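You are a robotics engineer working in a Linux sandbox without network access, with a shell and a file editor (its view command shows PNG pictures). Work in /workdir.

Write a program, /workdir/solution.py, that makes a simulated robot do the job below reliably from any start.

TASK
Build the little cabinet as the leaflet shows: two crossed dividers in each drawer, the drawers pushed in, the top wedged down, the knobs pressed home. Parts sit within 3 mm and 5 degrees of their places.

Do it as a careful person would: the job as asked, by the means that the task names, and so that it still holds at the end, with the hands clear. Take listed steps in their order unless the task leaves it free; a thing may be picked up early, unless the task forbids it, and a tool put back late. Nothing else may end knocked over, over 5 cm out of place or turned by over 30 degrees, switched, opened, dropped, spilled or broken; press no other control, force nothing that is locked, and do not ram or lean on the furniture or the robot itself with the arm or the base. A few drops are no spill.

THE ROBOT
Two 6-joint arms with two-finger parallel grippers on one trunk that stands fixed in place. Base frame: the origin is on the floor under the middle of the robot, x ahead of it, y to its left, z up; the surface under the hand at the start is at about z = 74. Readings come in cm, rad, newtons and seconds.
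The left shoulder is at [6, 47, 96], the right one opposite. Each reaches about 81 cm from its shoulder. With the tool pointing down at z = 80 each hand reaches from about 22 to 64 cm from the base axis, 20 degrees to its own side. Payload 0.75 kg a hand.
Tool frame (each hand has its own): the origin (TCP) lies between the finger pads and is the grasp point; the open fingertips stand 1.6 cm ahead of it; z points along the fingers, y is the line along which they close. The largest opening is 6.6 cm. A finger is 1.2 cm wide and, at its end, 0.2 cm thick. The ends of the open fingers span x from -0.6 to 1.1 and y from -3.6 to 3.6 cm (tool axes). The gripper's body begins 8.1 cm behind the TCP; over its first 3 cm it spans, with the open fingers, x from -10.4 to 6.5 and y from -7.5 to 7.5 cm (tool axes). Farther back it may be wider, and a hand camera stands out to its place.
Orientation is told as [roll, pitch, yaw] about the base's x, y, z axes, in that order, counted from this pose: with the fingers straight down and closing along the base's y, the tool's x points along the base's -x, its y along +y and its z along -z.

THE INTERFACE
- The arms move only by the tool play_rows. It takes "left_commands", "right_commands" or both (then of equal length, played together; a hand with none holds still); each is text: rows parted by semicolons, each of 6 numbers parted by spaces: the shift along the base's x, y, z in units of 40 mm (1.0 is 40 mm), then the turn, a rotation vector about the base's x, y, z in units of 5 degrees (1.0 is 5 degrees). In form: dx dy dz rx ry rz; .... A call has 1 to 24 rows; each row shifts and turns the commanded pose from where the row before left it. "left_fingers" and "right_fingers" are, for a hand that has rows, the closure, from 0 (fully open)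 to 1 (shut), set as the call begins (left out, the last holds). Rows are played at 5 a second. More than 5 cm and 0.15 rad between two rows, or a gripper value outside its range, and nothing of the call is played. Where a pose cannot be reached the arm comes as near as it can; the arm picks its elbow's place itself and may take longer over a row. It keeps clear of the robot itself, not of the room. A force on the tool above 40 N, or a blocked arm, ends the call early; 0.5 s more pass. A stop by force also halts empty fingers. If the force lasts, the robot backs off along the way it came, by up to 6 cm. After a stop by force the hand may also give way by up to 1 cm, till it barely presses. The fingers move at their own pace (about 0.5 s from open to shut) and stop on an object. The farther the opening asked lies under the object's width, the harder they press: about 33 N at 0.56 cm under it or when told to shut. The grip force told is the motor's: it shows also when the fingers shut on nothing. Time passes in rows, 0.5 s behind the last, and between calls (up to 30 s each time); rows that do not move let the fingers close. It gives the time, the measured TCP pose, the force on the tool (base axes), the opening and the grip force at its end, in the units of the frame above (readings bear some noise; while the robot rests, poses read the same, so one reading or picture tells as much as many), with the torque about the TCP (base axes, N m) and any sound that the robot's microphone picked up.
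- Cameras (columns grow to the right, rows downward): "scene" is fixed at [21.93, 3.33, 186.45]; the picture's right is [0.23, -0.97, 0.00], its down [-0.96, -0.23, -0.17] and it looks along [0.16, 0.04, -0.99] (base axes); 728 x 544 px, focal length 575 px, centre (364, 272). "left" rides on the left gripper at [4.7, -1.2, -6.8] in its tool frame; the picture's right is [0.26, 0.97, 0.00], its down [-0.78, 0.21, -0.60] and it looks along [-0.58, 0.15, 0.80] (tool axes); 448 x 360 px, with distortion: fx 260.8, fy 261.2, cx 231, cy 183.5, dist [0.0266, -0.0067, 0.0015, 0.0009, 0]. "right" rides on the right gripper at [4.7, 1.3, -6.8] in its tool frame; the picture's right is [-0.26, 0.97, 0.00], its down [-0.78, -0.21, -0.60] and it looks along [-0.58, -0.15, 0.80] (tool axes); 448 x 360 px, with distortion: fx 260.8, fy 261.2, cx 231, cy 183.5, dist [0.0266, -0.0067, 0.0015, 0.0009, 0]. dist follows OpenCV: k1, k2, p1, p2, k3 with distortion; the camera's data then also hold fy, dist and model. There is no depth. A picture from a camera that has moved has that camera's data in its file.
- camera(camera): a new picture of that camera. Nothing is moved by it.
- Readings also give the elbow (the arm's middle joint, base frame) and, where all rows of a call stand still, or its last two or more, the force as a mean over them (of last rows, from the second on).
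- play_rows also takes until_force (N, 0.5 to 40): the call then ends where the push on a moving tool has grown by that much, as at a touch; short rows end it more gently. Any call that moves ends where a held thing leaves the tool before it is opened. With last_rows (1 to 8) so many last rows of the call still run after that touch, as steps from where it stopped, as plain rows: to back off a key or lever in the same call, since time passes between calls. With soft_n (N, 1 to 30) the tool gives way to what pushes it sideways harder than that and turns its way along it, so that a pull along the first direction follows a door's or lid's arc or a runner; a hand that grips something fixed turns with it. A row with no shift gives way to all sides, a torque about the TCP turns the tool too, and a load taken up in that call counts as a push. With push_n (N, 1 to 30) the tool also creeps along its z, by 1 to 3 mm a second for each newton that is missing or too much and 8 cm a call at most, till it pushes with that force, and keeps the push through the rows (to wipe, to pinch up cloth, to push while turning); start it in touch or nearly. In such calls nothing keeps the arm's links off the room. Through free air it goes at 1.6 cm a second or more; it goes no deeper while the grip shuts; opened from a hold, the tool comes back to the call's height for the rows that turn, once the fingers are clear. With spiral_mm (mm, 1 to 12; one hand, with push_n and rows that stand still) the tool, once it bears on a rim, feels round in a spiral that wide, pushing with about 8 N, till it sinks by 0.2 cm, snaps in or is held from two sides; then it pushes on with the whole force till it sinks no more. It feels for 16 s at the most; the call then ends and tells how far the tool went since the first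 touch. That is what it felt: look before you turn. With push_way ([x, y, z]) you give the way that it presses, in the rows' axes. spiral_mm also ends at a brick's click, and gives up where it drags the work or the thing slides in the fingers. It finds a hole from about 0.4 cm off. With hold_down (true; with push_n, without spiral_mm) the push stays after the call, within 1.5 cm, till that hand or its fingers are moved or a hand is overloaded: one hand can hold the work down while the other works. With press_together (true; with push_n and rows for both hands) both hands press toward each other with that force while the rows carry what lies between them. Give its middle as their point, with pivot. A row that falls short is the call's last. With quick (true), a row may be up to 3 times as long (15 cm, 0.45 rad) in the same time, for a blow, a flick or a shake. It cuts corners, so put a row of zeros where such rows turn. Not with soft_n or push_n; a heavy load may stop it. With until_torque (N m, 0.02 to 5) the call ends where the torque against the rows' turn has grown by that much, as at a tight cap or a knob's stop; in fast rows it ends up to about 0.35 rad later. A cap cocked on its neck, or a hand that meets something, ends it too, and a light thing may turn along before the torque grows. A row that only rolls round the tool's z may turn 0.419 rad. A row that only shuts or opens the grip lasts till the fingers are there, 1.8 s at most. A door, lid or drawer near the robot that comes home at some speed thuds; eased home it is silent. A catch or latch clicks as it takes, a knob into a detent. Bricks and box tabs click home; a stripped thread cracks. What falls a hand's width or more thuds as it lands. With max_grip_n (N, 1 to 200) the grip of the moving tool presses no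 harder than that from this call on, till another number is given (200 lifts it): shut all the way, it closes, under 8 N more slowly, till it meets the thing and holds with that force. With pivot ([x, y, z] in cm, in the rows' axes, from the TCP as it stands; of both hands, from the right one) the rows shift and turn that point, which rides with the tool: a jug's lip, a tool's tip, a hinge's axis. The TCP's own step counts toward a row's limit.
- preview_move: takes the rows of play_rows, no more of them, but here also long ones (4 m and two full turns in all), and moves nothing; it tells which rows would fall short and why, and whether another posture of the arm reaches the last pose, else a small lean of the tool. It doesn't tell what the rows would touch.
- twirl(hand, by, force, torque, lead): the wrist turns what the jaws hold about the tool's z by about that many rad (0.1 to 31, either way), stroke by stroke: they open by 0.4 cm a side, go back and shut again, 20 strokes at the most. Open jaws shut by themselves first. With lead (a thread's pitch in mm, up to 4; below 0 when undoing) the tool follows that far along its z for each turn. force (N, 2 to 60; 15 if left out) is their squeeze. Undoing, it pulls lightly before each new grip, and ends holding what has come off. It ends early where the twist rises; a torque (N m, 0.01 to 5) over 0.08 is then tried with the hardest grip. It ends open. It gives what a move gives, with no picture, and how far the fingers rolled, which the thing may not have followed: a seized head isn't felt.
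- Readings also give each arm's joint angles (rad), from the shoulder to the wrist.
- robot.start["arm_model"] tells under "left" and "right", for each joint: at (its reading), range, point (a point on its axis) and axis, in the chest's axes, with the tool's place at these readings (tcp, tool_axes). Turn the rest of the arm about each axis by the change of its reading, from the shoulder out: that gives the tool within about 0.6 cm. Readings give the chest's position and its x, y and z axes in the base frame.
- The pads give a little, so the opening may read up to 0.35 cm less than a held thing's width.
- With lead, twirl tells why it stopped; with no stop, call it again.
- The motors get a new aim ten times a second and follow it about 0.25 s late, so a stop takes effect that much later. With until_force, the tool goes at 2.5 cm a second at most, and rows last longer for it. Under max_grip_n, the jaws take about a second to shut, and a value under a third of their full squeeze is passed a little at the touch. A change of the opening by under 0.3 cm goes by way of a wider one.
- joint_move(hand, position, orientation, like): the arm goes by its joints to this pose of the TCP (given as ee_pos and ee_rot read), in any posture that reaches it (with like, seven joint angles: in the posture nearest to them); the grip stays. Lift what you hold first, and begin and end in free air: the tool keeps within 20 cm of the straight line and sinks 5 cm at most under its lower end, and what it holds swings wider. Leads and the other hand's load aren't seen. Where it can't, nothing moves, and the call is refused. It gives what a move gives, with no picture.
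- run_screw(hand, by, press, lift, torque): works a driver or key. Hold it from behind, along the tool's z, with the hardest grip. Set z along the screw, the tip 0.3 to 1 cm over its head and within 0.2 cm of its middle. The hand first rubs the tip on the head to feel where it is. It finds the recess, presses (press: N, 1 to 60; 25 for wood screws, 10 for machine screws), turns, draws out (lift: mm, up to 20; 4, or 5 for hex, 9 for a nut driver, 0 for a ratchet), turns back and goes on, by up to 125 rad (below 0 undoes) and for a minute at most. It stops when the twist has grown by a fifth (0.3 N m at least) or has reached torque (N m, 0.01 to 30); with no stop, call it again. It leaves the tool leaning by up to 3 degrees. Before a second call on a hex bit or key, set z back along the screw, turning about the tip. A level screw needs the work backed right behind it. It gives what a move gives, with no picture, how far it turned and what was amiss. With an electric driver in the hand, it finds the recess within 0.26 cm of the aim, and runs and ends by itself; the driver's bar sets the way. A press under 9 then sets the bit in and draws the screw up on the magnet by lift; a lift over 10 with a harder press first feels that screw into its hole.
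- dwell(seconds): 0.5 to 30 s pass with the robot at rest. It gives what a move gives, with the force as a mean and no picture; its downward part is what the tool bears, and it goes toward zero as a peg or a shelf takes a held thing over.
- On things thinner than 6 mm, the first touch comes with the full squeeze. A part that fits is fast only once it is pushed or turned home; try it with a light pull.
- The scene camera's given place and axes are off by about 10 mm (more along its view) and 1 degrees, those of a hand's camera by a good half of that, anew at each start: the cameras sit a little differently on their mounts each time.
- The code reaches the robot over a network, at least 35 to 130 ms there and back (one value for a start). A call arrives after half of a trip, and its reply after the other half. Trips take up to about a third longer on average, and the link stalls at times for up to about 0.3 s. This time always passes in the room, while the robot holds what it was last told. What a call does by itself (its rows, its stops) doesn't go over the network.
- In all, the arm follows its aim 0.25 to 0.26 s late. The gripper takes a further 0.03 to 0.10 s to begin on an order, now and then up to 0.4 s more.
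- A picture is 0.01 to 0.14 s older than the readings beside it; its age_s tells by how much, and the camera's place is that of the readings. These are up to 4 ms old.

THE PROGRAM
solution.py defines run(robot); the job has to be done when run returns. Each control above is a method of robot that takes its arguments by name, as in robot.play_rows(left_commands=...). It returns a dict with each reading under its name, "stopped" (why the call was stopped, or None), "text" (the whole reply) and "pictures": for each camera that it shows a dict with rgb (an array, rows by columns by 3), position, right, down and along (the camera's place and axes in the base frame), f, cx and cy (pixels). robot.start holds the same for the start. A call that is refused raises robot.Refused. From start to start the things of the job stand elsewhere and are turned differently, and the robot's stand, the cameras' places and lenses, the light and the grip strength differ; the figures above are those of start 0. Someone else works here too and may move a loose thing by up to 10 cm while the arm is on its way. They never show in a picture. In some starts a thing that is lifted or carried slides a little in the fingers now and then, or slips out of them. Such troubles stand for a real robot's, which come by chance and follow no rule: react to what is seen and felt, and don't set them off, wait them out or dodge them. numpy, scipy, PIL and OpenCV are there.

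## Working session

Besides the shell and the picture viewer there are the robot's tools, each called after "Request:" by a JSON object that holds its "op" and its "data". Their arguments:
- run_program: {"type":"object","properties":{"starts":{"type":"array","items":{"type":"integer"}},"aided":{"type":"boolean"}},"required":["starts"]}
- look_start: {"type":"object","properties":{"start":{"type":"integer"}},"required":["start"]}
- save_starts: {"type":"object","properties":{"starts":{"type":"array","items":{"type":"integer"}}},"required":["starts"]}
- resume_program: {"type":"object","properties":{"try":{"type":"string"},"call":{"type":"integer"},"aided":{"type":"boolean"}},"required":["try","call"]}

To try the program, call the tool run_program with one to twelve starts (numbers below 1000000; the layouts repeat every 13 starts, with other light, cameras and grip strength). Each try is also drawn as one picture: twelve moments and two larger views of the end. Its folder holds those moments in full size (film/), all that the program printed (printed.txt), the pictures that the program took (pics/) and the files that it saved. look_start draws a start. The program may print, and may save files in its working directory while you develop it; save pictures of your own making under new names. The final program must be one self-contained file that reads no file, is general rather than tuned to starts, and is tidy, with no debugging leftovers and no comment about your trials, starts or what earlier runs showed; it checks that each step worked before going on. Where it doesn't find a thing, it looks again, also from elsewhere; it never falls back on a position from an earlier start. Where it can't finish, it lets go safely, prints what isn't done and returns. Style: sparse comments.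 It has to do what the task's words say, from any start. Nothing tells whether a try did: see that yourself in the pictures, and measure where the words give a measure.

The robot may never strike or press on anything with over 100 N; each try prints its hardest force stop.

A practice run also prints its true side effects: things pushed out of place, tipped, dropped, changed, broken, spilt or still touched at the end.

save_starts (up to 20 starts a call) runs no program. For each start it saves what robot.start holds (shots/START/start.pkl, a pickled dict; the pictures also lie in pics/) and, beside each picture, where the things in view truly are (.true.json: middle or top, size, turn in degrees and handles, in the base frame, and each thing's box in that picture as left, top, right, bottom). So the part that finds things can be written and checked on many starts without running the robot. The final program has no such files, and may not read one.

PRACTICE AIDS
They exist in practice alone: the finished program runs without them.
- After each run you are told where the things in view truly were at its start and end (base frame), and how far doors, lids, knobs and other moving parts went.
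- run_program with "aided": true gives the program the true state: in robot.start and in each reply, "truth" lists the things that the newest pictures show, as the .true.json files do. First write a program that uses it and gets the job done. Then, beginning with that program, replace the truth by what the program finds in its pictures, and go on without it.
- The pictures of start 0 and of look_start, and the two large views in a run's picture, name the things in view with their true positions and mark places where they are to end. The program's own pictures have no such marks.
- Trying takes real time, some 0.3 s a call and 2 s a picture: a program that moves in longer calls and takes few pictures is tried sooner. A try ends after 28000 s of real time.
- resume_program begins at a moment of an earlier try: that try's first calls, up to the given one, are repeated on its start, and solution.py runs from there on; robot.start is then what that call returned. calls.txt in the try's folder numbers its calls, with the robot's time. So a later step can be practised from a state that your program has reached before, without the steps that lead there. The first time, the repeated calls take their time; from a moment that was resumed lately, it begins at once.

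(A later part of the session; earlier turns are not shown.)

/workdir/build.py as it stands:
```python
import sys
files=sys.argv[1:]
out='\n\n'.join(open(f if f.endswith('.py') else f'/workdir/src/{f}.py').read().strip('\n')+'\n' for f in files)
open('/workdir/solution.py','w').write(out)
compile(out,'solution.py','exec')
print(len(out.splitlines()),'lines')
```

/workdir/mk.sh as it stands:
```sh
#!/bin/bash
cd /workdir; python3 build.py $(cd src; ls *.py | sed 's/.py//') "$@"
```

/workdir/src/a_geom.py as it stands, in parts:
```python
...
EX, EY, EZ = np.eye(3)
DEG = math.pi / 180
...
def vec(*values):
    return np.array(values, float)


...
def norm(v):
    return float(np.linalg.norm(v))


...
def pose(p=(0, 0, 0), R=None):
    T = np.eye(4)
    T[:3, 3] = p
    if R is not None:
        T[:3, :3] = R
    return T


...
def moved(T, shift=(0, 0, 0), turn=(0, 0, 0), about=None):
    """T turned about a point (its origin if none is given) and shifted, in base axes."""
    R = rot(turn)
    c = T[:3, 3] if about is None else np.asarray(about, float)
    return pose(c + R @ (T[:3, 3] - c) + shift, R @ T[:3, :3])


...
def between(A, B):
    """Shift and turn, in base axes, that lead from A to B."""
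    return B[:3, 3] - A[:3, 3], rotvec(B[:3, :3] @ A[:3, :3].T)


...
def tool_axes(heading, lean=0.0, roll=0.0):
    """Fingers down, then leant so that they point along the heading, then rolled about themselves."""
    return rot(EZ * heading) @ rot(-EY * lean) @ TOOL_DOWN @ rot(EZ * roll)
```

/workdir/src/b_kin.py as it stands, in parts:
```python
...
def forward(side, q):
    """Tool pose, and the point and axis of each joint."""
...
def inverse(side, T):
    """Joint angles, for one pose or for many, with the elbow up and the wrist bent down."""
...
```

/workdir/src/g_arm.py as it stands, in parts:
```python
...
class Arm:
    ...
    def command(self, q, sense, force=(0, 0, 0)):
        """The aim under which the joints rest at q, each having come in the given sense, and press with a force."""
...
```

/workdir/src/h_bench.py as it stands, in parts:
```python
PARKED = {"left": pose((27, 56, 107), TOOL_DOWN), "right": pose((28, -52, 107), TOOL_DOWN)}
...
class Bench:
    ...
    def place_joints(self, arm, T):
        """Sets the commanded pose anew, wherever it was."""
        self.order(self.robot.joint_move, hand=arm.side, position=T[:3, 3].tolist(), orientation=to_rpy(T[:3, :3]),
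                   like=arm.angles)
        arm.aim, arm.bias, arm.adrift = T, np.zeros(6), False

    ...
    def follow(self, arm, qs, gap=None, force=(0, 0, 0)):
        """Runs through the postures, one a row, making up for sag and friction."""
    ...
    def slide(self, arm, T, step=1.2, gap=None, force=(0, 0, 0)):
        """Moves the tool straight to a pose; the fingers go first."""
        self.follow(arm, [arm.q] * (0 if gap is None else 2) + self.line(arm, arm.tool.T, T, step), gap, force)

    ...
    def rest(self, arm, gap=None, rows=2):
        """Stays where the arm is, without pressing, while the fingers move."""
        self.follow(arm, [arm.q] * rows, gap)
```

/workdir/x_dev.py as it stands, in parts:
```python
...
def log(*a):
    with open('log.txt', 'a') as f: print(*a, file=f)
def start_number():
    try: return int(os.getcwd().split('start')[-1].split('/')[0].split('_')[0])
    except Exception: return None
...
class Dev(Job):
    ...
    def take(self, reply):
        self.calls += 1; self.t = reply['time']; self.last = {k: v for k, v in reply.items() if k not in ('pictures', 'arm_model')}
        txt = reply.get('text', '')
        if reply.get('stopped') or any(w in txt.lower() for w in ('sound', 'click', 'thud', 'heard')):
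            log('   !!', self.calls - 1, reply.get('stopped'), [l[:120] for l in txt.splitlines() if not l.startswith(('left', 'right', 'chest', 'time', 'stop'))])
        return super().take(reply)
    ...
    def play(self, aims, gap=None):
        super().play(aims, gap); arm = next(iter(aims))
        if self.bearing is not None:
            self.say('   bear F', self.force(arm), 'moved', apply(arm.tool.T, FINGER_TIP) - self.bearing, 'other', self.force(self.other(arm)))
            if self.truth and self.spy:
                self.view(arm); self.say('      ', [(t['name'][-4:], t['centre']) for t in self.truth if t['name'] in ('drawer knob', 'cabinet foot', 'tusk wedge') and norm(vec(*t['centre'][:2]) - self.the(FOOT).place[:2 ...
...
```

```bash
cd /workdir; cat v/mall.txt | cut -c1-300; cd runs/036_start8; grep -v ' look ' log.txt | awk '/===== knob0/{p=1} p' | cut -c1-190 | head -70
```

```text
5 site [42.  8.] 0 sim 947 cpu 97 wedge:l2.4 foot:l1.2 lefts:l1.8 right:r0.6 back:r2.2 back:l0.7 longd:l1.0 short:l0.9 drawe:l2.9 pushd:l2.0 drawe:l1.6 pushd:l0.8 drawe:l0.5 top:r1.0 wedge:l1.9 wedge:r9.4 wedge:r1.6 knob:r3.1 pusht:l0.5 F:r16.4 pushk:l1.3 pusht:r3.0 F:l23.9 knob:r3.1 pusht:l0.5 F:r1
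  977 c668  ===== knob0
  981 c671  GRASP knob right cost 1.95 lean 35 short 0.0 tip [-0.9  -0.08 -0.3 ] z [ 0.82 -0.15 -0.55] x [-0.57 -0.21 -0.79]
  992 c676    closed gap 2.01 grip 32.7 off mm [-0.01  0.    0.04]
  994 c678     in hand mm [ 1.3  -0.03 -0.76] deg [-0.   -0.35 -0.02] gap 2.01 knob 
 1013 c683     in hand mm [ 1.34 -0.04 -0.82] deg [ 0.03 -0.24 -0.  ] gap 2.01 knob 
 1028 c694     lean [0. 9. 0.] sunk 0.00 F [-3.   1.2 -1. ]
 1028 c694     lag 0.82/1.1 beside [ 0.  10.5 -0.3] deg [-0.1 -0.2  0.2] F [-3.   1.2 -1. ] 
 1035 c702     lean [0. 0. 0.] sunk 0.24 F [-4.4 -0.2 -1.6]
 1035 c702     lag 0.83/1.1 beside [ 0.   0.8 -0.1] deg [-0.1  0.1  0.3] F [-4.4 -0.2 -1.6] 
 1035 c704  FACE top left cost 0.75 tip [-3.99 -0.42  1.32] z [-0.22 -0.13 -0.97] x [ 0.24  0.95 -0.18] strength 36
 1046 c710  BEAR right strength 22.9
 1047 c711     bear F [-4.6 -0.6 -1.9] moved [0.   0.01 0.  ] other [ 4.7 -2.8 25.8]
 1048 c712     bear F [-5.7 -0.6 -2. ] moved [0.09 0.05 0.11] other [ 2.3  1.9 23. ]
 1049 c713     bear F [-9.1 -2.9 -1.6] moved [0.18 0.04 0.09] other [ 5.8  0.3 23.4]
 1050 c714     bear F [-11.1  -4.7  -0.6] moved [0.2  0.05 0.12] other [ 7.6 -1.9 24.9]
 1051 c715     bear F [-12.9  -4.5  -2.1] moved [0.23 0.09 0.13] other [ 5.1  3.6 21. ]
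 1052 c716     bear F [-16.2  -3.5  -2.2] moved [0.3  0.09 0.12] other [ 9.4  0.5 23.9]
   !! 717 None ['heard: snap']
 1053 c717     bear F [-15.1  -0.9  -3.3] moved [0.57 0.15 0.16] other [11.4 -1.8 25.1]
 1054 c718     bear F [-0.2 -1.  -1.8] moved [0.61 0.04 0.13] other [ 2.4 -2.5 25.7]
 1055 c719     bear F [-2.2 -2.9 -1.4] moved [0.61 0.08 0.14] other [ 1.9 -1.2 26. ]
 1057 c720     lag 0.20/1.1 beside [0.  0.2 1.7] deg [-0.1 -0.3  0.5] F [-3.4 -3.1 -0.8] 
 1061 c724  ===== knob1
 1075 c729  GRASP knob right cost 1.39 lean 55 short 0.0 tip [-1.03  0.   -0.45] z [ 0.57  0.   -0.82] x [ 0.82 -0.    0.57]
 1095 c735    closed gap 2.06 grip 33.4 off mm [ 1.71  0.   -0.42]
 1096 c737     in hand mm [ 0.78  0.14 -2.46] deg [-0.06  0.44  0.16] gap 2.06 knob 
 1114 c741     in hand SLID mm [ 1.55  0.18 -3.86] deg [-0.07 -2.07  0.19] gap 2.06 knob 
 1129 c750     lean [0. 9. 0.] sunk 0.00 F [-5.4 -2.3 -1.5]
 1129 c750     lag 0.90/1.1 beside [ 0.  11.1 -0.9] deg [-0.4 -0.   0.3] F [-5.4 -2.3 -1.5] 
 1136 c757     lean [0. 0. 0.] sunk 0.30 F [-4.8 -2.6  1.8]
 1136 c757     lag 0.87/1.1 beside [ 0.   1.2 -0.4] deg [-0.2  0.   0.2] F [-4.8 -2.6  1.8] 
 1136 c759  FACE top left cost 0.95 tip [-3.99 -0.42  1.32] z [-0.22 -0.13 -0.97] x [ 0.24  0.95 -0.18] strength 36
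 1148 c765  BEAR right strength 22.3
 1149 c766     bear F [-5.  -4.9 -0.6] moved [-0.01 -0.02  0.07] other [ 2.5  0.2 24.3]
 1150 c767     bear F [-6.3 -2.1 -1.6] moved [0.09 0.02 0.11] other [ 5.2 -1.  25.8]
 1151 c768     bear F [-9.1 -4.6 -1.2] moved [0.11 0.06 0.12] other [ 4.2  1.4 23.4]
 1152 c769     bear F [-9.9 -2.3 -2.5] moved [0.13 0.07 0.12] other [ 7.   1.2 23.7]
   !! 770 stopped in row 1 (left hand): the arm was blocked (hand on something outside); the commanded pose is now the measured one []
 1154 c771     lag 0.74/1.1 beside [ 0.   0.5 -0.3] deg [-0.3  1.8  0.4] F [ 0.2 -0.9  0.1] 
 1156 c772  RECOVER False a move failed: stopped in row 1 (left hand): the arm was blocked (hand on something outside); the commanded pose is now the measured one [0.02, 2.06]
 1183 c781     in hand SLID mm [-2.83  0.32 -3.72] deg [ -0.09 -33.17   0.3 ] gap 2.06 knob 
 1206 c792     lean [0. 9. 0.] sunk 0.00 F [-7.9 -3.3 14.1]
 1206 c792     lag 0.94/1.1 beside [ 0.  18.2 22.7] deg [ 0.8 -2.3  0.5] F [-7.9 -3.3 14.1] 
 1206 c794     lag 2.26/1.1 beside [ 0.  15.1 22. ] deg [-0.  13.2  1. ] F [-7.9 -3.3 14.1] 
 1213 c795  RECOVER True the knob is not where it was [6.6, 2.02]
 1232 c800     in hand SLID mm [-4.57  0.11 -4.56] deg [ -0.91 -51.84   0.51] gap 2.05 knob 
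 1241 c809  RECOVER False the knob is not where it was [6.6, 3.23]
 1251 c814  RECOVER True no grip brings the knob to its place [6.6, 6.61]
 1262 c819  RECOVER False no grip brings the knob to its place [6.6, 6.61]
 1272 c824  TROUBLE no grip brings the knob to its place [6.6, 6.61]
```

View /workdir/runs/036_start8/film.png

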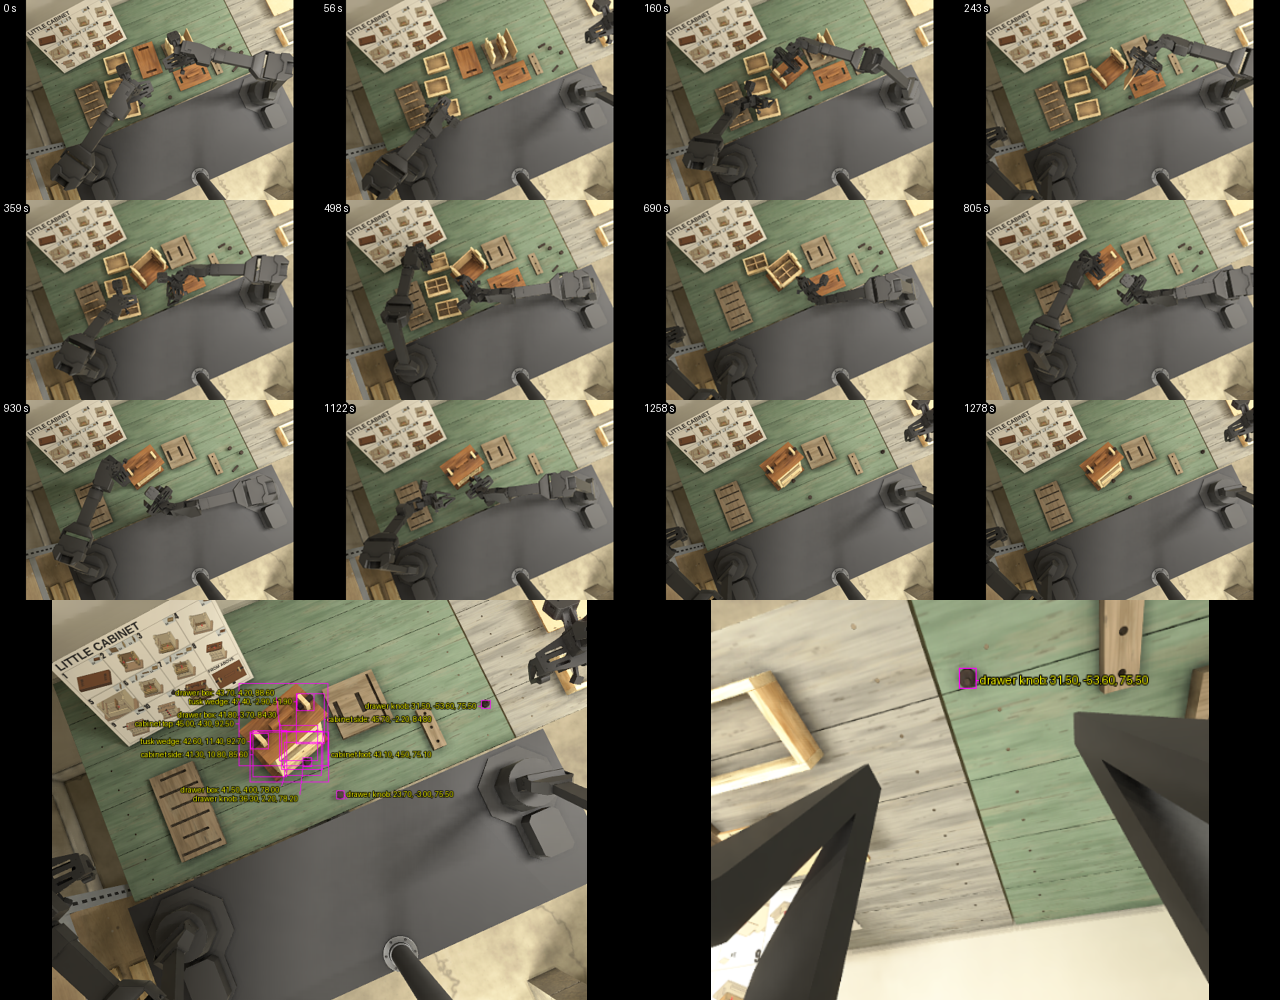

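```bash
cd /workdir/runs/036_start8; ls | grep -v '^[ok][0-9]' | head -30; sed -n '766,772p' calls.txt | cut -c1-420; cd ../036_start1;  grep -v ' look ' log.txt | awk '/===== knob1/{p=1} /===== knob2/{p=0} p' | cut -c1-200 | awk 'NR>17' | head -60
```

```text
calls.txt
cp_0029_begin.pkl
cp_0050_foot.pkl
cp_0077_sideL.pkl
cp_0107_sideR.pkl
cp_0168_back.pkl
cp_0196_div0l.pkl
cp_0223_div0s.pkl
cp_0258_div1l.pkl
cp_0317_div1s.pkl
cp_0348_div2l.pkl
cp_0379_div2s.pkl
cp_0431_drawer0.pkl
cp_0485_drawer1.pkl
cp_0536_drawer2.pkl
cp_0568_top.pkl
cp_0635_wedge1.pkl
cp_0668_wedge-1.pkl
cp_0724_knob0.pkl
film
film.png
log.txt
pics
printed.txt
solution.py
766 1149.2 s play_rows
767 1150.2 s play_rows
768 1151.1 s play_rows
769 1151.9 s play_rows
770 1152.6 s play_rows
771 1154.5 s play_rows
772 1155.7 s play_rows
 1265 c755     in hand SLID mm [-2.2   0.01 -2.88] deg [ -0.03 -31.31   0.13] gap 2.04 knob 
 1287 c765     lean [0. 9. 0.] sunk 0.00 F [-1.2 -2.   0. ]
 1287 c765     lag 1.23/1.1 beside [ 0.   2.8 -7.8] deg [-0.6 19.5 -1.4] F [-1.2 -2.   0. ] 
 1298 c773     lean [0. 0. 0.] sunk -0.16 F [-0.5  0.1 -1.6]
 1298 c773     lag 1.38/1.1 beside [  0.  -10.1 -13.5] deg [-1.4 19.  -1.9] F [-0.5  0.1 -1.6] 
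 1298 c775     lag 1.30/1.1 beside [  0.  -10.5 -13.3] deg [-1.4 18.8 -1.9] F [-0.5  0.1 -1.6] 
 1310 c781     lean [ 0.  -0.1 -0. ] sunk -0.42 F [ 0.7 -0.4 -0.6]
 1310 c781     lag 1.66/1.1 beside [  0.   -8.3 -10.2] deg [-1.  19.  -1.8] F [ 0.7 -0.4 -0.6] 
 1310 c783     lag 1.55/1.1 beside [  0.   -8.9 -10.1] deg [-1.1 18.5 -1.8] F [ 0.7 -0.4 -0.6] 
 1321 c789     lean [ 0.  -0.1 -0. ] sunk -2.44 F [1.8 4.3 6.9]
 1321 c789     lag 3.69/1.1 beside [  0.   -1.8 -10.7] deg [-0.7 19.2 -0.4] F [1.8 4.3 6.9] 
 1321 c791     lag 3.71/1.1 beside [  0.   -2.2 -11.2] deg [-0.8 21.1 -0.5] F [1.8 4.3 6.9] 
 1332 c797     lean [ 0.  -0.1 -0. ] sunk -7.38 F [-1.3 -2.2  6.5]
 1332 c797     lag 8.82/1.1 beside [  0.   -3.7 -36.2] deg [-4.6 30.6  0.7] F [-1.3 -2.2  6.5] 
 1332 c799     lag 8.76/1.1 beside [  0.   -4.4 -35.8] deg [-4.6 30.3  0.8] F [-1.3 -2.2  6.5] 
 1342 c806     lean [ 0.  -0.1 -0. ] sunk -9.64 F [ 0.5  0.5 -2.3]
 1342 c806     lag 11.17/1.1 beside [  0.  -14.  -60.4] deg [-7.4 41.6 -1. ] F [ 0.5  0.5 -2.3] 
 1342 c808     lag 11.06/1.1 beside [  0.  -14.3 -60. ] deg [-7.5 40.1 -0.9] F [ 0.5  0.5 -2.3] 
 1352 c815     lean [ 0.  -0.1 -0. ] sunk -8.83 F [ 1.9  7.3 -1.3]
 1352 c815     lag 10.30/1.1 beside [  0.  -14.  -55.5] deg [-7.  40.1 -0.4] F [ 1.9  7.3 -1.3] 
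 1352 c817     lag 10.25/1.1 beside [  0.  -14.5 -55.7] deg [-7.2 39.9 -0.5] F [ 1.9  7.3 -1.3] 
 1364 c824     lean [ 0.  -0.1 -0. ] sunk -7.97 F [ 0.5  4.2 -2. ]
 1364 c824     lag 9.41/1.1 beside [  0.  -12.  -50.4] deg [-7.5 37.6  0.7] F [ 0.5  4.2 -2. ] 
 1364 c826     lag 9.35/1.1 beside [  0.  -12.6 -50.9] deg [-7.7 37.6  0.7] F [ 0.5  4.2 -2. ] 
 1376 c833     lean [ 0.  -0.1 -0. ] sunk -7.40 F [ 1.1  7.1 -2. ]
 1376 c833     lag 8.82/1.1 beside [  0.  -11.5 -56.5] deg [-9.3 36.3  1.4] F [ 1.1  7.1 -2. ] 
 1376 c835     lag 8.75/1.1 beside [  0.  -12.1 -56.6] deg [-9.4 36.3  1.3] F [ 1.1  7.1 -2. ] 
 1379 c836     lag 19.13/1.1 beside [  0.  -33.7 -96.8] deg [-17.8  73.5  -1.7] F [-0.6 -7.5  0.4] 
 1379 c836  RECOVER True the right arm cannot reach [6.59, 2.04]
   !! 839 stopped in row 15 (right hand): the force on the tool passed its limit at 44 N (the readings are from after the stop); the commanded pose is now the measured one []
 1389 c839  RECOVER False a move failed: stopped in row 15 (right hand): the force on the tool passed its limit at 44 N (the readings are from after the stop); the commanded pose is now the measured o
 1400 c844  RECOVER True the right arm finds no free way [6.59, 2.04]
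 1405 c846     in hand SLID mm [-3.12  0.27 -1.71] deg [  0.08 -27.83  -0.13] gap 2.04 knob 
 1422 c856  GRASP knob right cost 2.35 lean 55 short 0.0 tip [-1.03  0.   -0.45] z [ 0.57  0.   -0.82] x [ 0.82 -0.    0.57]
 1437 c861    closed gap 2.03 grip 27.9 off mm [ 1.38  0.   -0.41]
 1439 c863     in hand mm [ 0.5   0.14 -0.84] deg [-0.03  0.23  0.14] gap 2.03 knob 
 1449 c866     in hand mm [ 2.21  0.32 -2.03] deg [ 0.02 -0.32  0.19] gap 2.03 knob 
 1463 c875     lean [0. 9. 0.] sunk 0.00 F [-2.6  5.8  0.6]
 1463 c875     lag 0.94/1.1 beside [ 0.  10.3  0.5] deg [-0.1 -0.3  0.4] F [-2.6  5.8  0.6] 
 1469 c881     lean [0. 0. 0.] sunk 0.27 F [-2.6  3.7 -0.8]
 1469 c881     lag 0.93/1.1 beside [ 0.   0.8 -0.2] deg [-0.1 -0.1  0.5] F [-2.6  3.7 -0.8] 
 1469 c883  FACE top left cost 1.18 tip [-3.91 -0.37  1.45] z [-0.25 -0.43 -0.87] x [ 0.43  0.75 -0.5 ] strength 33
 1482 c889  BEAR right strength 16.1
 1483 c890     bear F [-3.8  1.2 -1.3] moved [0.   0.01 0.  ] other [ 1.7 -1.  23.7]
 1484 c891     bear F [-4.3  5.2 -1.5] moved [ 0.06 -0.01 -0.06] other [ 4.4 -1.4 24.5]
 1485 c892     bear F [-6.5  3.9 -1.6] moved [ 0.14  0.04 -0.04] other [-0.5  0.  21.9]
 1486 c893     bear F [-9.3  0.7 -2.3] moved [ 0.18  0.03 -0.02] other [ 3.   0.  22.4]
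 1487 c894     bear F [-10.6   2.7  -2.5] moved [0.25 0.02 0.04] other [ 3.9 -0.3 22.8]
 1488 c895     bear F [-10.7   4.9  -3. ] moved [0.28 0.03 0.05] other [ 6.2 -2.8 23.4]
 1489 c896     bear F [-14.4   2.1  -2. ] moved [0.37 0.   0.08] other [ 6.7 -3.7 24.7]
 1490 c897     bear F [-16.3   2.1  -2.2] moved [ 0.41 -0.01  0.11] other [ 3.6  0.5 22.1]
 1492 c898     bear F [-0.7 -5.2 -0.5] moved [ 0.37 -0.11  0.13] other [ 0.4 -0.8 25. ]
 1493 c899     bear F [-1.   2.4 -0.7] moved [ 0.38 -0.02  0.19] other [ 0.6 -0.6 25. ]
 1495 c900     lag 0.55/1.1 beside [0.  1.1 1.9] deg [-0.1 -0.8  0.9] F [-2.3  1.9 -0.7] 
 1499 c904  FACE knob left cost 0.78 tip [-2.04  0.   -0.16] z [ 0.87  0.   -0.5 ] x [ 0. -1. -0.] strength 25
 1521 c909  FACE top right cost 1.85 tip [-4.09  0.25  1.44] z [-0.25  0.43 -0.87] x [-0.92  0.18  0.35] strength 28
 1538 c920  BEAR left strength 24.2
 1539 c921     bear F [-3.8 -1.  -2.2] moved [0.04 0.01 0.02] other [ 0.8  1.6 25.3]
 1540 c922     bear F [-6.2  2.1 -0.8] moved [0.07 0.06 0.06] other [ 1.5 -0.1 25.3]
 1541 c923     bear F [-10.7   0.4   0. ] moved [0.09 0.02 0.1 ] other [ 6.3  2.6 26.2]
```

```bash
cd /workdir; grep -l 'push_n\|hold_down' runs/*/solution.py | tr '\n' ' '; grep -h 'push_n\|hold_down' runs/*/solution.py | sort | uniq -c | cut -c1-260; grep -v ' look ' runs/036_start1/log.txt | awk '/===== knob1/{p=1} p' | cut -c1-160 | sed -n '8,18p';  grep -v ' look ' runs/035_start2/log.txt | grep -B8 'blocked' | cut -c1-150 | head -9; grep -c 'BEAR' runs/03[56]*/log.txt
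```

```text
 1219 c730     lean [0. 0. 0.] sunk 0.25 F [-5.8 -4.5 -0.1]
 1219 c730     lag 0.94/1.1 beside [0.  1.3 0.4] deg [0.1 0.1 0.3] F [-5.8 -4.5 -0.1] 
 1219 c732  FACE top left cost 0.84 tip [-3.74 -0.51  1.32] z [-0.13 -0.22 -0.97] x [-0.27  0.95 -0.18] strength 35
 1233 c740  BEAR right strength 16.3
 1234 c741     bear F [-5.5 -0.9 -1.6] moved [0.   0.01 0.  ] other [ 1.4 -1.3 24.5]
 1235 c742     bear F [-3.9  5.2 -1.5] moved [ 0.06  0.02 -0.14] other [ 4.4 -2.5 23.5]
 1236 c743     bear F [-6.9  0.4 -2.6] moved [ 0.12 -0.01 -0.12] other [ 1.3  1.3 21.5]
   !! 744 stopped in row 2 (left hand): the arm was blocked (hand on something outside); the commanded pose is now the measured one []
 1239 c745     lag 0.72/1.1 beside [ 0.   0.4 -0.8] deg [0.1 0.7 0.3] F [-1.2 -2.2 -0.5] 
 1240 c746  RECOVER False a move failed: stopped in row 2 (left hand): the arm was blocked (hand on something outside); the commanded pose is now the measured o
 1265 c755     in hand SLID mm [-2.2   0.01 -2.88] deg [ -0.03 -31.31   0.13] gap 2.04 knob 
 1328 c827  FACE knob left cost 1.03 tip [-2.19  0.22 -0.41] z [ 0.87  0.   -0.5 ] x [ 0.35 -0.71  0.61] strength 23
 1349 c832  FACE top right cost 3.00 tip [-3.92  0.41  1.44] z [ 0.    0.5  -0.87] x [ 0.71 -0.61 -0.35] strength 25
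 1367 c844  BEAR left strength 23.4
 1368 c845     bear F [-3.7 -1.7 -1.1] moved [ 0.    0.04 -0.15] other [ 5.6  5.8 25.8]
 1369 c846     bear F [-5.4 -2.6 -2.3] moved [ 0.02  0.06 -0.13] other [ 4.8  3.2 24.3]
 1370 c847     bear F [-10.    1.2  -2. ] moved [ 0.06  0.14 -0.07] other [ 3.6 -1.4 24.2]
 1371 c848     bear F [-12.6  -0.8  -1.3] moved [ 0.09  0.05 -0.02] other [ 9.5  4.  24.7]
 1372 c849     bear F [-13.3   1.2  -1.4] moved [0.11 0.01 0.01] other [ 9.   3.  24.4]
   !! 850 stopped in row 2 (left hand): the arm was blocked (hand on something outside); the commanded pose is now the measured one []
runs/035_start2/log.txt:7
runs/036_start0/log.txt:0
runs/036_start1/log.txt:7
runs/036_start12/log.txt:7
runs/036_start5/log.txt:0
runs/036_start6/log.txt:4
runs/036_start8/log.txt:2
```

```bash
cd /workdir; cat > x5.py <<'EOF'
def run(robot):
    j = Dev(robot); n = start_number()
    for arm in j.arms: j.place_joints(arm, PARKED[arm.side])
    arm = j.left if n != 47 else j.right
    sgn = 1 if arm is j.left else -1
    R = tool_axes(-sgn * 50 * DEG, 15 * DEG, 0)
    up = pose(vec(34, 4, 82), R)
    def state(tag):
        qc = inverse(arm.side, arm.aim); d = qc - arm.q; sh, tu = between(forward(arm.side, arm.q)[0], arm.aim)
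        log(tag, 't %.1f' % j.t, 'dq', np.round(d, 3), 'sh %.1f tu %.2f' % (norm(sh), norm(tu)), 'F', arm.force, 'p', forward(arm.side, arm.q)[0][:3, 3])
    def touch():
        j.place_joints(arm, up); j.rest(arm, 0, 3)
        j.slide(arm, moved(up, -7.2 * EZ), 0.6); j.follow(arm, [arm.q] * 3, force=vec(0, 0, -6)); return arm.q
    j.place_joints(arm, pose(vec(30, sgn * 20, 100), R))
    q = touch()
    if n in (8, 21, 47):
        for F in (18, 23, 27, 31):
            for mode in (0, 1):
                side = vec(-1, 0, 0) * (n != 8) * F * 0.3
                for k in range(14):
                    f = vec(0, 0, -F) + side + mode * (k % 7) * vec(-0.8, 0, 0)
                    try:
                        aim0 = arm.aim
                        j.play({arm: [arm.command(q, 0, f * s) for s in ((0.4, 0.7, 1, 1) if k == 0 else (1, 1))]})
                        if k in (0, 6, 13): state(f'F{F} m{mode} k{k}')
                    except Trouble as e:
                        arm.aim = forward(arm.side, arm.command(q, 0, f))[0]; state(f'BLOCK F{F} m{mode} k{k}'); q = touch(); break
    else:
        def raw(tag, **kw):
            r = j.take(robot.play_rows(**kw)); log(tag, r['text'].replace('\n', ' | ')[:700])
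        Z = '0 0 0 0 0 0'
        raw('push25', left_commands=';'.join([Z] * 8), push_n=25, push_way=[0, 0, -1], hold_down=True)
        raw('right moves', right_commands='0 0 0.5 0 0 0;0 0 -0.5 0 0 0')
        raw('push30', left_commands=';'.join([Z] * 12), push_n=30, push_way=[-0.3, 0, -1], hold_down=True)
        for k in range(3): raw('right moves', right_commands='0 0 0.5 0 0 0;0 0 -0.5 0 0 0')
        raw('still', left_commands=Z)
        for k in range(4): raw('lift 1cm', left_commands='0 0 0.25 0 0 0;' + Z)
        q = touch()
        raw('push25 nohold', left_commands=';'.join([Z] * 12), push_n=25, push_way=[0, 0, -1])
        raw('still', left_commands=Z)
        for k in range(4): raw('lift 1cm', left_commands='0 0 0.25 0 0 0;' + Z)
EOF
./mk.sh x_dev.py x5.py
```

```text
2710 lines
```

Request:
{"op": "run_program", "data": {"starts": [8,21,34]}}

```text
start 8: the program ran to its end; ended at 123 s after 119 calls; force stops 0; side effects: none; picture: runs/037_start8/film.png
truly, at the start (base frame, cm): cabinet foot middle [49.1, 0.2, 75.1], turned 176.0 degrees; cabinet side middle [46.3, -12.9, 83.7], turned -90.0 degrees; cabinet side middle [46.3, -19.1, 83.7], turned -90.0 degrees; cabinet back middle [46.3, -24.7, 81.0], turned 0.0 degrees; cabinet top middle [30.5, -20.1, 76.0], turned -91.0 degrees; tusk wedge middle [40.0, -44.0, 74.6], turned 98.0 degrees; tusk wedge middle [24.2, -45.2, 74.6], turned -65.0 degrees; drawer box middle [26.9, 21.7, 75.8], turned -100.0 degrees; long divider middle [25.6, 39.0, 76.1], turned -90.0 degrees; short divider middle [30.0, 39.0, 76.1], turned -90.0 degrees; drawer box middle [41.1, 22.3, 75.8], turned -98.0 degrees; long divider middle [34.6, 39.0, 76.1], turned -90.0 degrees; short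 divider middle [39.0, 39.0, 76.1], turned -90.0 degrees; drawer box middle [54.2, 17.5, 75.8], turned -96.0 degrees; long divider middle [43.6, 39.0, 76.1], turned -90.0 degrees; short divider middle [48.0, 39.0, 76.1], turned -90.0 degrees
truly, at the end (base frame, cm): cabinet foot middle [49.1, 0.2, 75.1], turned 176.0 degrees; cabinet side middle [46.3, -12.9, 83.7], turned -90.0 degrees; cabinet side middle [46.3, -19.1, 83.7], turned -90.0 degrees; cabinet back middle [46.3, -24.7, 81.0], turned 0.0 degrees; cabinet top middle [30.5, -20.1, 76.0], turned -91.0 degrees; tusk wedge middle [40.0, -44.0, 74.6], turned 98.0 degrees; tusk wedge middle [24.2, -45.2, 74.6], turned -65.0 degrees; drawer box middle [26.9, 21.7, 75.8], turned -100.0 degrees; long divider middle [25.6, 39.0, 76.1], turned -90.0 degrees; short divider middle [30.0, 39.0, 76.1], turned -90.0 degrees; drawer box middle [41.1, 22.3, 75.8], turned -98.0 degrees; long divider middle [34.6, 39.0, 76.1], turned -90.0 degrees; short divider middle [39.0, 39.0, 76.1], turned -90.0 degrees; drawer box middle [54.2, 17.5, 75.8], turned -96.0 degrees; long divider middle [43.6, 39.0, 76.1], turned -90.0 degrees; short divider middle [48.0, 39.0, 76.1], turned -90.0 degrees

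start 21: the program ran to its end; ended at 123 s after 119 calls; force stops 0; side effects: none; picture: runs/037_start21/film.png
truly, at the start (base frame, cm): cabinet foot middle [49.1, 0.2, 75.1], turned 176.0 degrees; cabinet side middle [46.3, -12.9, 83.7], turned -90.0 degrees; cabinet side middle [46.3, -19.1, 83.7], turned -90.0 degrees; cabinet back middle [46.3, -24.7, 81.0], turned 0.0 degrees; cabinet top middle [30.5, -20.1, 76.0], turned -91.0 degrees; tusk wedge middle [40.0, -44.0, 74.6], turned 98.0 degrees; tusk wedge middle [24.2, -45.2, 74.6], turned -65.0 degrees; drawer box middle [26.9, 21.7, 75.8], turned -100.0 degrees; long divider middle [25.6, 39.0, 76.1], turned -90.0 degrees; short divider middle [30.0, 39.0, 76.1], turned -90.0 degrees; drawer box middle [41.1, 22.3, 75.8], turned -98.0 degrees; long divider middle [34.6, 39.0, 76.1], turned -90.0 degrees; short divider middle [39.0, 39.0, 76.1], turned -90.0 degrees; drawer box middle [54.2, 17.5, 75.8], turned -96.0 degrees; long divider middle [43.6, 39.0, 76.1], turned -90.0 degrees; short divider middle [48.0, 39.0, 76.1], turned -90.0 degrees
truly, at the end (base frame, cm): cabinet foot middle [49.1, 0.2, 75.1], turned 176.0 degrees; cabinet side middle [46.3, -12.9, 83.7], turned -90.0 degrees; cabinet side middle [46.3, -19.1, 83.7], turned -90.0 degrees; cabinet back middle [46.3, -24.7, 81.0], turned 0.0 degrees; cabinet top middle [30.5, -20.1, 76.0], turned -91.0 degrees; tusk wedge middle [40.0, -44.0, 74.6], turned 98.0 degrees; tusk wedge middle [24.2, -45.2, 74.6], turned -65.0 degrees; drawer box middle [26.9, 21.7, 75.8], turned -100.0 degrees; long divider middle [25.6, 39.0, 76.1], turned -90.0 degrees; short divider middle [30.0, 39.0, 76.1], turned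 -90.0 degrees; drawer box middle [41.1, 22.3, 75.8], turned -98.0 degrees; long divider middle [34.6, 39.0, 76.1], turned -90.0 degrees; short divider middle [39.0, 39.0, 76.1], turned -90.0 degrees; drawer box middle [54.2, 17.5, 75.8], turned -96.0 degrees; long divider middle [43.6, 39.0, 76.1], turned -90.0 degrees; short divider middle [48.0, 39.0, 76.1], turned -90.0 degrees

start 34: the program ran to its end; ended at 39 s after 28 calls; force stops 1, the hardest at 44 N; side effects: none; picture: runs/037_start34/film.png
truly, at the start (base frame, cm): cabinet foot middle [49.1, 0.2, 75.1], turned 176.0 degrees; cabinet side middle [46.3, -12.9, 83.7], turned -90.0 degrees; cabinet side middle [46.3, -19.1, 83.7], turned -90.0 degrees; cabinet back middle [46.3, -24.7, 81.0], turned 0.0 degrees; cabinet top middle [30.5, -20.1, 76.0], turned -91.0 degrees; tusk wedge middle [40.0, -44.0, 74.6], turned 98.0 degrees; tusk wedge middle [24.2, -45.2, 74.6], turned -65.0 degrees; drawer box middle [26.9, 21.7, 75.8], turned -100.0 degrees; long divider middle [25.6, 39.0, 76.1], turned -90.0 degrees; short divider middle [30.0, 39.0, 76.1], turned -90.0 degrees; drawer box middle [41.1, 22.3, 75.8], turned -98.0 degrees; long divider middle [34.6, 39.0, 76.1], turned -90.0 degrees; short divider middle [39.0, 39.0, 76.1], turned -90.0 degrees; drawer box middle [54.2, 17.5, 75.8], turned -96.0 degrees; long divider middle [43.6, 39.0, 76.1], turned -90.0 degrees; short divider middle [48.0, 39.0, 76.1], turned -90.0 degrees
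truly, at the end (base frame, cm): cabinet foot middle [49.1, 0.2, 75.1], turned 176.0 degrees; cabinet side middle [46.3, -12.9, 83.7], turned -90.0 degrees; cabinet side middle [46.3, -19.1, 83.7], turned -90.0 degrees; cabinet back middle [46.3, -24.7, 81.0], turned 0.0 degrees; cabinet top middle [30.5, -20.1, 76.0], turned -91.0 degrees; tusk wedge middle [40.0, -44.0, 74.6], turned 98.0 degrees; tusk wedge middle [24.2, -45.2, 74.6], turned -65.0 degrees; drawer box middle [26.9, 21.7, 75.8], turned -100.0 degrees; long divider middle [25.6, 39.0, 76.1], turned -90.0 degrees; short divider middle [30.0, 39.0, 76.1], turned -90.0 degrees; drawer box middle [41.1, 22.3, 75.8], turned -98.0 degrees; long divider middle [34.6, 39.0, 76.1], turned -90.0 degrees; short divider middle [39.0, 39.0, 76.1], turned -90.0 degrees; drawer box middle [54.2, 17.5, 75.8], turned -96.0 degrees; long divider middle [43.6, 39.0, 76.1], turned -90.0 degrees; short divider middle [48.0, 39.0, 76.1], turned -90.0 degrees
```

```bash
cd /workdir; for n in 8 21; do grep -v '!!' runs/037_start$n/log.txt | cut -c1-150; echo; done; sed 's/left_ee_rot[^|]*|//; s/left_ft_torque.*right_ee_pos[^|]*|//; s/right_.*//' runs/037_start34/log.txt | cut -c1-330
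```

```text
F18 m0 k0 t 14.5 dq [ 0.    0.02  0.02 -0.    0.01  0.  ] sh 1.9 tu 0.04 F [ 1.9 -2.4 15.9] p [33.97  4.16 75.83]
F18 m0 k6 t 20.2 dq [ 0.    0.02  0.02 -0.    0.01 -0.  ] sh 1.9 tu 0.04 F [ 0.5 -1.5 17.2] p [33.97  4.16 75.83]
F18 m0 k13 t 26.9 dq [ 0.    0.02  0.02 -0.    0.01 -0.  ] sh 1.9 tu 0.04 F [ 1.4 -2.2 16.2] p [33.97  4.16 75.83]
F18 m1 k0 t 28.2 dq [-0.    0.02  0.02  0.    0.01 -0.01] sh 1.9 tu 0.04 F [ 0.8 -1.6 16. ] p [33.97  4.17 75.83]
F18 m1 k6 t 33.9 dq [-0.02  0.02  0.02 -0.01  0.01  0.  ] sh 2.7 tu 0.06 F [ 6.8 -3.4 18.1] p [33.97  4.15 75.84]
F18 m1 k13 t 40.5 dq [-0.02  0.02  0.02 -0.02  0.01  0.01] sh 2.7 tu 0.06 F [ 6.5 -2.1 17.9] p [33.97  4.14 75.84]
F23 m0 k0 t 41.9 dq [ 0.    0.03  0.02 -0.    0.01  0.  ] sh 2.9 tu 0.07 F [ 1.7 -1.1 23.4] p [33.97  4.15 75.83]
F23 m0 k6 t 47.6 dq [ 0.    0.03  0.02 -0.    0.01  0.  ] sh 2.9 tu 0.07 F [ 1.9 -1.4 24.4] p [33.97  4.15 75.83]
F23 m0 k13 t 54.2 dq [ 0.    0.03  0.02 -0.    0.01  0.  ] sh 2.9 tu 0.07 F [ 1.2 -2.  23.8] p [33.97  4.16 75.83]
F23 m1 k0 t 55.6 dq [-0.    0.03  0.02  0.    0.01 -0.  ] sh 2.9 tu 0.07 F [ 3.  -3.6 22.6] p [33.97  4.16 75.83]
F23 m1 k6 t 61.3 dq [-0.03  0.03  0.03 -0.01  0.01 -0.01] sh 3.6 tu 0.08 F [ 7.2 -3.8 23.4] p [33.98  4.15 75.83]
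F23 m1 k13 t 68.0 dq [-0.03  0.03  0.03 -0.01  0.02 -0.  ] sh 3.6 tu 0.08 F [ 5.8 -3.3 22.5] p [33.97  4.15 75.83]
F27 m0 k0 t 69.4 dq [-0.    0.04  0.03  0.01  0.01 -0.01] sh 3.6 tu 0.08 F [ 2.2 -3.2 25.9] p [33.98  4.16 75.82]
F27 m0 k6 t 75.1 dq [-0.    0.04  0.03  0.01  0.02 -0.01] sh 3.6 tu 0.08 F [ 2.2 -3.9 27.5] p [33.98  4.17 75.82]
F27 m0 k13 t 81.7 dq [-0.    0.04  0.03  0.01  0.02 -0.01] sh 3.6 tu 0.08 F [ 1.8 -2.7 26.7] p [33.98  4.17 75.82]
F27 m1 k0 t 83.1 dq [-0.    0.04  0.03  0.01  0.01 -0.01] sh 3.6 tu 0.08 F [ 1.  -0.9 27.2] p [33.97  4.16 75.82]
F27 m1 k6 t 88.8 dq [-0.02  0.04  0.03 -0.01  0.02  0.  ] sh 4.3 tu 0.10 F [ 5.4 -1.1 24.8] p [33.94  4.14 75.83]
F27 m1 k13 t 95.4 dq [-0.03  0.04  0.04 -0.01  0.02 -0.  ] sh 4.3 tu 0.10 F [ 5.6  0.3 24.9] p [33.95  4.15 75.83]
F31 m0 k0 t 96.8 dq [-0.    0.05  0.04  0.    0.01 -0.  ] sh 4.4 tu 0.10 F [ 1.3 -1.4 32.6] p [33.96  4.15 75.82]
F31 m0 k6 t 102.5 dq [-0.    0.05  0.03  0.01  0.02 -0.01] sh 4.4 tu 0.10 F [ 0.7 -1.8 33.2] p [33.96  4.16 75.82]
F31 m0 k13 t 109.2 dq [-0.    0.05  0.03  0.01  0.02 -0.01] sh 4.4 tu 0.10 F [ 0.  -2.8 32.8] p [33.96  4.16 75.82]
F31 m1 k0 t 110.5 dq [-0.    0.05  0.03  0.01  0.02 -0.01] sh 4.4 tu 0.10 F [ 1.4 -2.  31.9] p [33.96  4.17 75.82]
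F31 m1 k6 t 116.2 dq [-0.03  0.05  0.04 -0.01  0.02 -0.  ] sh 5.0 tu 0.11 F [ 5.4 -2.2 32.2] p [33.95  4.14 75.82]
F31 m1 k13 t 123.0 dq [-0.03  0.05  0.04 -0.01  0.02 -0.01] sh 5.0 tu 0.11 F [ 5.9 -2.  31.4] p [33.96  4.14 75.82]

F18 m0 k0 t 14.4 dq [-0.03  0.02  0.02 -0.02  0.02  0.  ] sh 2.9 tu 0.07 F [ 7.4 -2.8 16.8] p [33.97  4.02 75.84]
F18 m0 k6 t 20.1 dq [-0.03  0.02  0.02 -0.02  0.02  0.01] sh 2.9 tu 0.07 F [ 7.7 -2.2 17.2] p [33.96  4.02 75.84]
F18 m0 k13 t 26.8 dq [-0.03  0.02  0.02 -0.01  0.02  0.  ] sh 2.9 tu 0.07 F [ 6.6 -2.3 17.3] p [33.96  4.02 75.85]
F18 m1 k0 t 28.1 dq [-0.03  0.02  0.02 -0.02  0.02  0.  ] sh 2.9 tu 0.07 F [ 7.2 -3.9 16.2] p [33.95  4.03 75.85]
F18 m1 k6 t 33.8 dq [-0.05  0.03  0.02 -0.02  0.03 -0.  ] sh 4.1 tu 0.09 F [11.9 -2.5 19. ] p [33.96  4.01 75.85]
F18 m1 k13 t 40.5 dq [-0.05  0.03  0.02 -0.02  0.03  0.01] sh 4.1 tu 0.09 F [10.3 -1.7 15.4] p [33.94  4.03 75.85]
F23 m0 k0 t 41.9 dq [-0.04  0.04  0.03 -0.02  0.03  0.  ] sh 4.0 tu 0.09 F [10.1 -4.6 19.3] p [33.93  4.03 75.84]
F23 m0 k6 t 47.6 dq [-0.04  0.04  0.03 -0.02  0.03  0.  ] sh 4.0 tu 0.09 F [10.5 -4.2 19.1] p [33.92  4.03 75.85]
F23 m0 k13 t 54.2 dq [-0.03  0.04  0.03 -0.02  0.03  0.01] sh 4.0 tu 0.09 F [10.6 -4.5 20.2] p [33.92  4.03 75.85]
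F23 m1 k0 t 55.6 dq [-0.04  0.04  0.03 -0.02  0.03  0.  ] sh 4.0 tu 0.09 F [ 9.3 -2.2 19.4] p [33.92  4.03 75.85]
F23 m1 k6 t 61.3 dq [-0.06  0.04  0.03 -0.03  0.03 -0.  ] sh 5.2 tu 0.11 F [12.5 -1.4 22.8] p [33.93  4.02 75.84]
F23 m1 k13 t 67.9 dq [-0.06  0.04  0.03 -0.02  0.03 -0.  ] sh 5.2 tu 0.11 F [14.8 -4.  23.4] p [33.93  4.02 75.84]
F27 m0 k0 t 69.3 dq [-0.04  0.04  0.04 -0.02  0.03 -0.  ] sh 4.9 tu 0.11 F [11.5 -3.3 28.3] p [33.93  4.02 75.84]
F27 m0 k6 t 75.0 dq [-0.04  0.05  0.03 -0.02  0.03  0.  ] sh 4.9 tu 0.12 F [11.1 -2.9 28.1] p [33.92  4.03 75.84]
F27 m0 k13 t 81.8 dq [-0.04  0.05  0.03 -0.02  0.03 -0.  ] sh 4.9 tu 0.12 F [ 9.9 -2.  26.8] p [33.92  4.03 75.84]
F27 m1 k0 t 83.2 dq [-0.04  0.04  0.04 -0.01  0.03 -0.  ] sh 4.9 tu 0.11 F [12.4 -3.  30.4] p [33.92  4.02 75.84]
F27 m1 k6 t 88.9 dq [-0.07  0.05  0.04 -0.03  0.04  0.  ] sh 6.1 tu 0.13 F [15.1 -3.  25.9] p [33.91  4.01 75.86]
F27 m1 k13 t 95.6 dq [-0.07  0.05  0.04 -0.03  0.04  0.  ] sh 6.1 tu 0.13 F [15.3 -4.  27.2] p [33.91  4.01 75.86]
F31 m0 k0 t 96.9 dq [-0.05  0.06  0.04 -0.02  0.04 -0.  ] sh 5.9 tu 0.14 F [11.8 -3.1 28.8] p [33.91  4.02 75.85]
F31 m0 k6 t 102.6 dq [-0.05  0.06  0.04 -0.02  0.04 -0.  ] sh 5.9 tu 0.14 F [12.  -4.  29.2] p [33.91  4.02 75.85]
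F31 m0 k13 t 109.3 dq [-0.05  0.06  0.04 -0.02  0.04 -0.  ] sh 5.9 tu 0.14 F [12.  -4.5 29.5] p [33.91  4.02 75.85]
F31 m1 k0 t 110.7 dq [-0.05  0.06  0.04 -0.02  0.03 -0.  ] sh 5.9 tu 0.13 F [11.2 -2.9 30.1] p [33.91  4.02 75.85]
F31 m1 k6 t 116.4 dq [-0.07  0.06  0.05 -0.03  0.04 -0.  ] sh 6.9 tu 0.15 F [18.3 -5.6 30.8] p [33.91  4.01 75.85]
F31 m1 k13 t 123.0 dq [-0.07  0.06  0.05 -0.03  0.04  0.  ] sh 6.9 tu 0.15 F [18.1 -5.4 30.2] p [33.91  4.01 75.85]

push25 time: 15.3 | left_ee_pos: [33.98, 4.14, 75.82] |  left_ft_force: [-6.9, 10.1, 24.4] | left_mean force: [-7.22, 9.73, 24.56] | left_still pressing with: 25 |  
right moves time: 16.3 | left_ee_pos: [33.98, 4.14, 75.83] |  left_ft_force: [-6.2, 9.9, 24.6] | left_still pressing with: 25 |  
   !! 10 stopped in row 5 (left hand): the force on the tool passed its limit at 44 N (the readings are from after the stop); the commanded pose is now the measured one []
push30 time: 17.6 | left_ee_pos: [33.78, 3.95, 75.88] |  left_ft_force: [-0.1, 0.9, 0.4] | left_mean force: [-8.2, 12.53, 29.27] |  
right moves time: 18.6 | left_ee_pos: [33.82, 3.97, 75.89] |  left_ft_force: [-1.0, 1.6, -0.2] |  
right moves time: 19.6 | left_ee_pos: [33.83, 3.97, 75.89] |  left_ft_force: [-1.1, 1.0, -0.4] |  
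right moves time: 20.6 | left_ee_pos: [33.83, 3.97, 75.89] |  left_ft_force: [0.6, 0.9, -1.0] |  
still time: 21.4 | left_ee_pos: [33.84, 3.97, 75.89] |  left_ft_force: [-1.7, 0.8, -0.4] | left_mean force: [-0.4, 0.54, 0.49] |  
lift 1cm time: 22.4 | left_ee_pos: [33.73, 4.23, 76.11] |  left_ft_force: [1.0, -3.0, -2.4] |  
lift 1cm time: 23.3 | left_ee_pos: [33.69, 4.28, 77.06] |  left_ft_force: [0.7, -1.8, -1.9] |  
lift 1cm time: 24.3 | left_ee_pos: [33.69, 4.29, 78.09] |  left_ft_force: [1.0, -1.7, -2.4] |  
lift 1cm time: 25.3 | left_ee_pos: [33.65, 4.4, 78.82] |  left_ft_force: [-0.2, -0.4, -2.3] |  
push25 nohold time: 33.9 | left_ee_pos: [33.8, 4.16, 75.82] |  left_ft_force: [-6.5, 9.8, 23.3] | left_mean force: [-7.46, 11.08, 23.94] |  
still time: 34.6 | left_ee_pos: [33.8, 4.16, 75.82] |  left_ft_force: [-6.1, 10.9, 23.3] | left_mean force: [-6.52, 10.66, 23.61] |  
lift 1cm time: 35.6 | left_ee_pos: [33.78, 4.17, 75.83] |  left_ft_force: [-1.2, 2.2, 9.0] |  
lift 1cm time: 36.6 | left_ee_pos: [33.63, 4.44, 75.83] |  left_ft_force: [0.6, -0.8, -1.4] |  
lift 1cm time: 37.6 | left_ee_pos: [33.52, 4.6, 76.44] |  left_ft_force: [2.1, -3.4, -2.3] |  
lift 1cm time: 38.6 | left_ee_pos: [33.49, 4.69, 77.31] |  left_ft_force: [1.1, -2.6, -2.2] |  
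```

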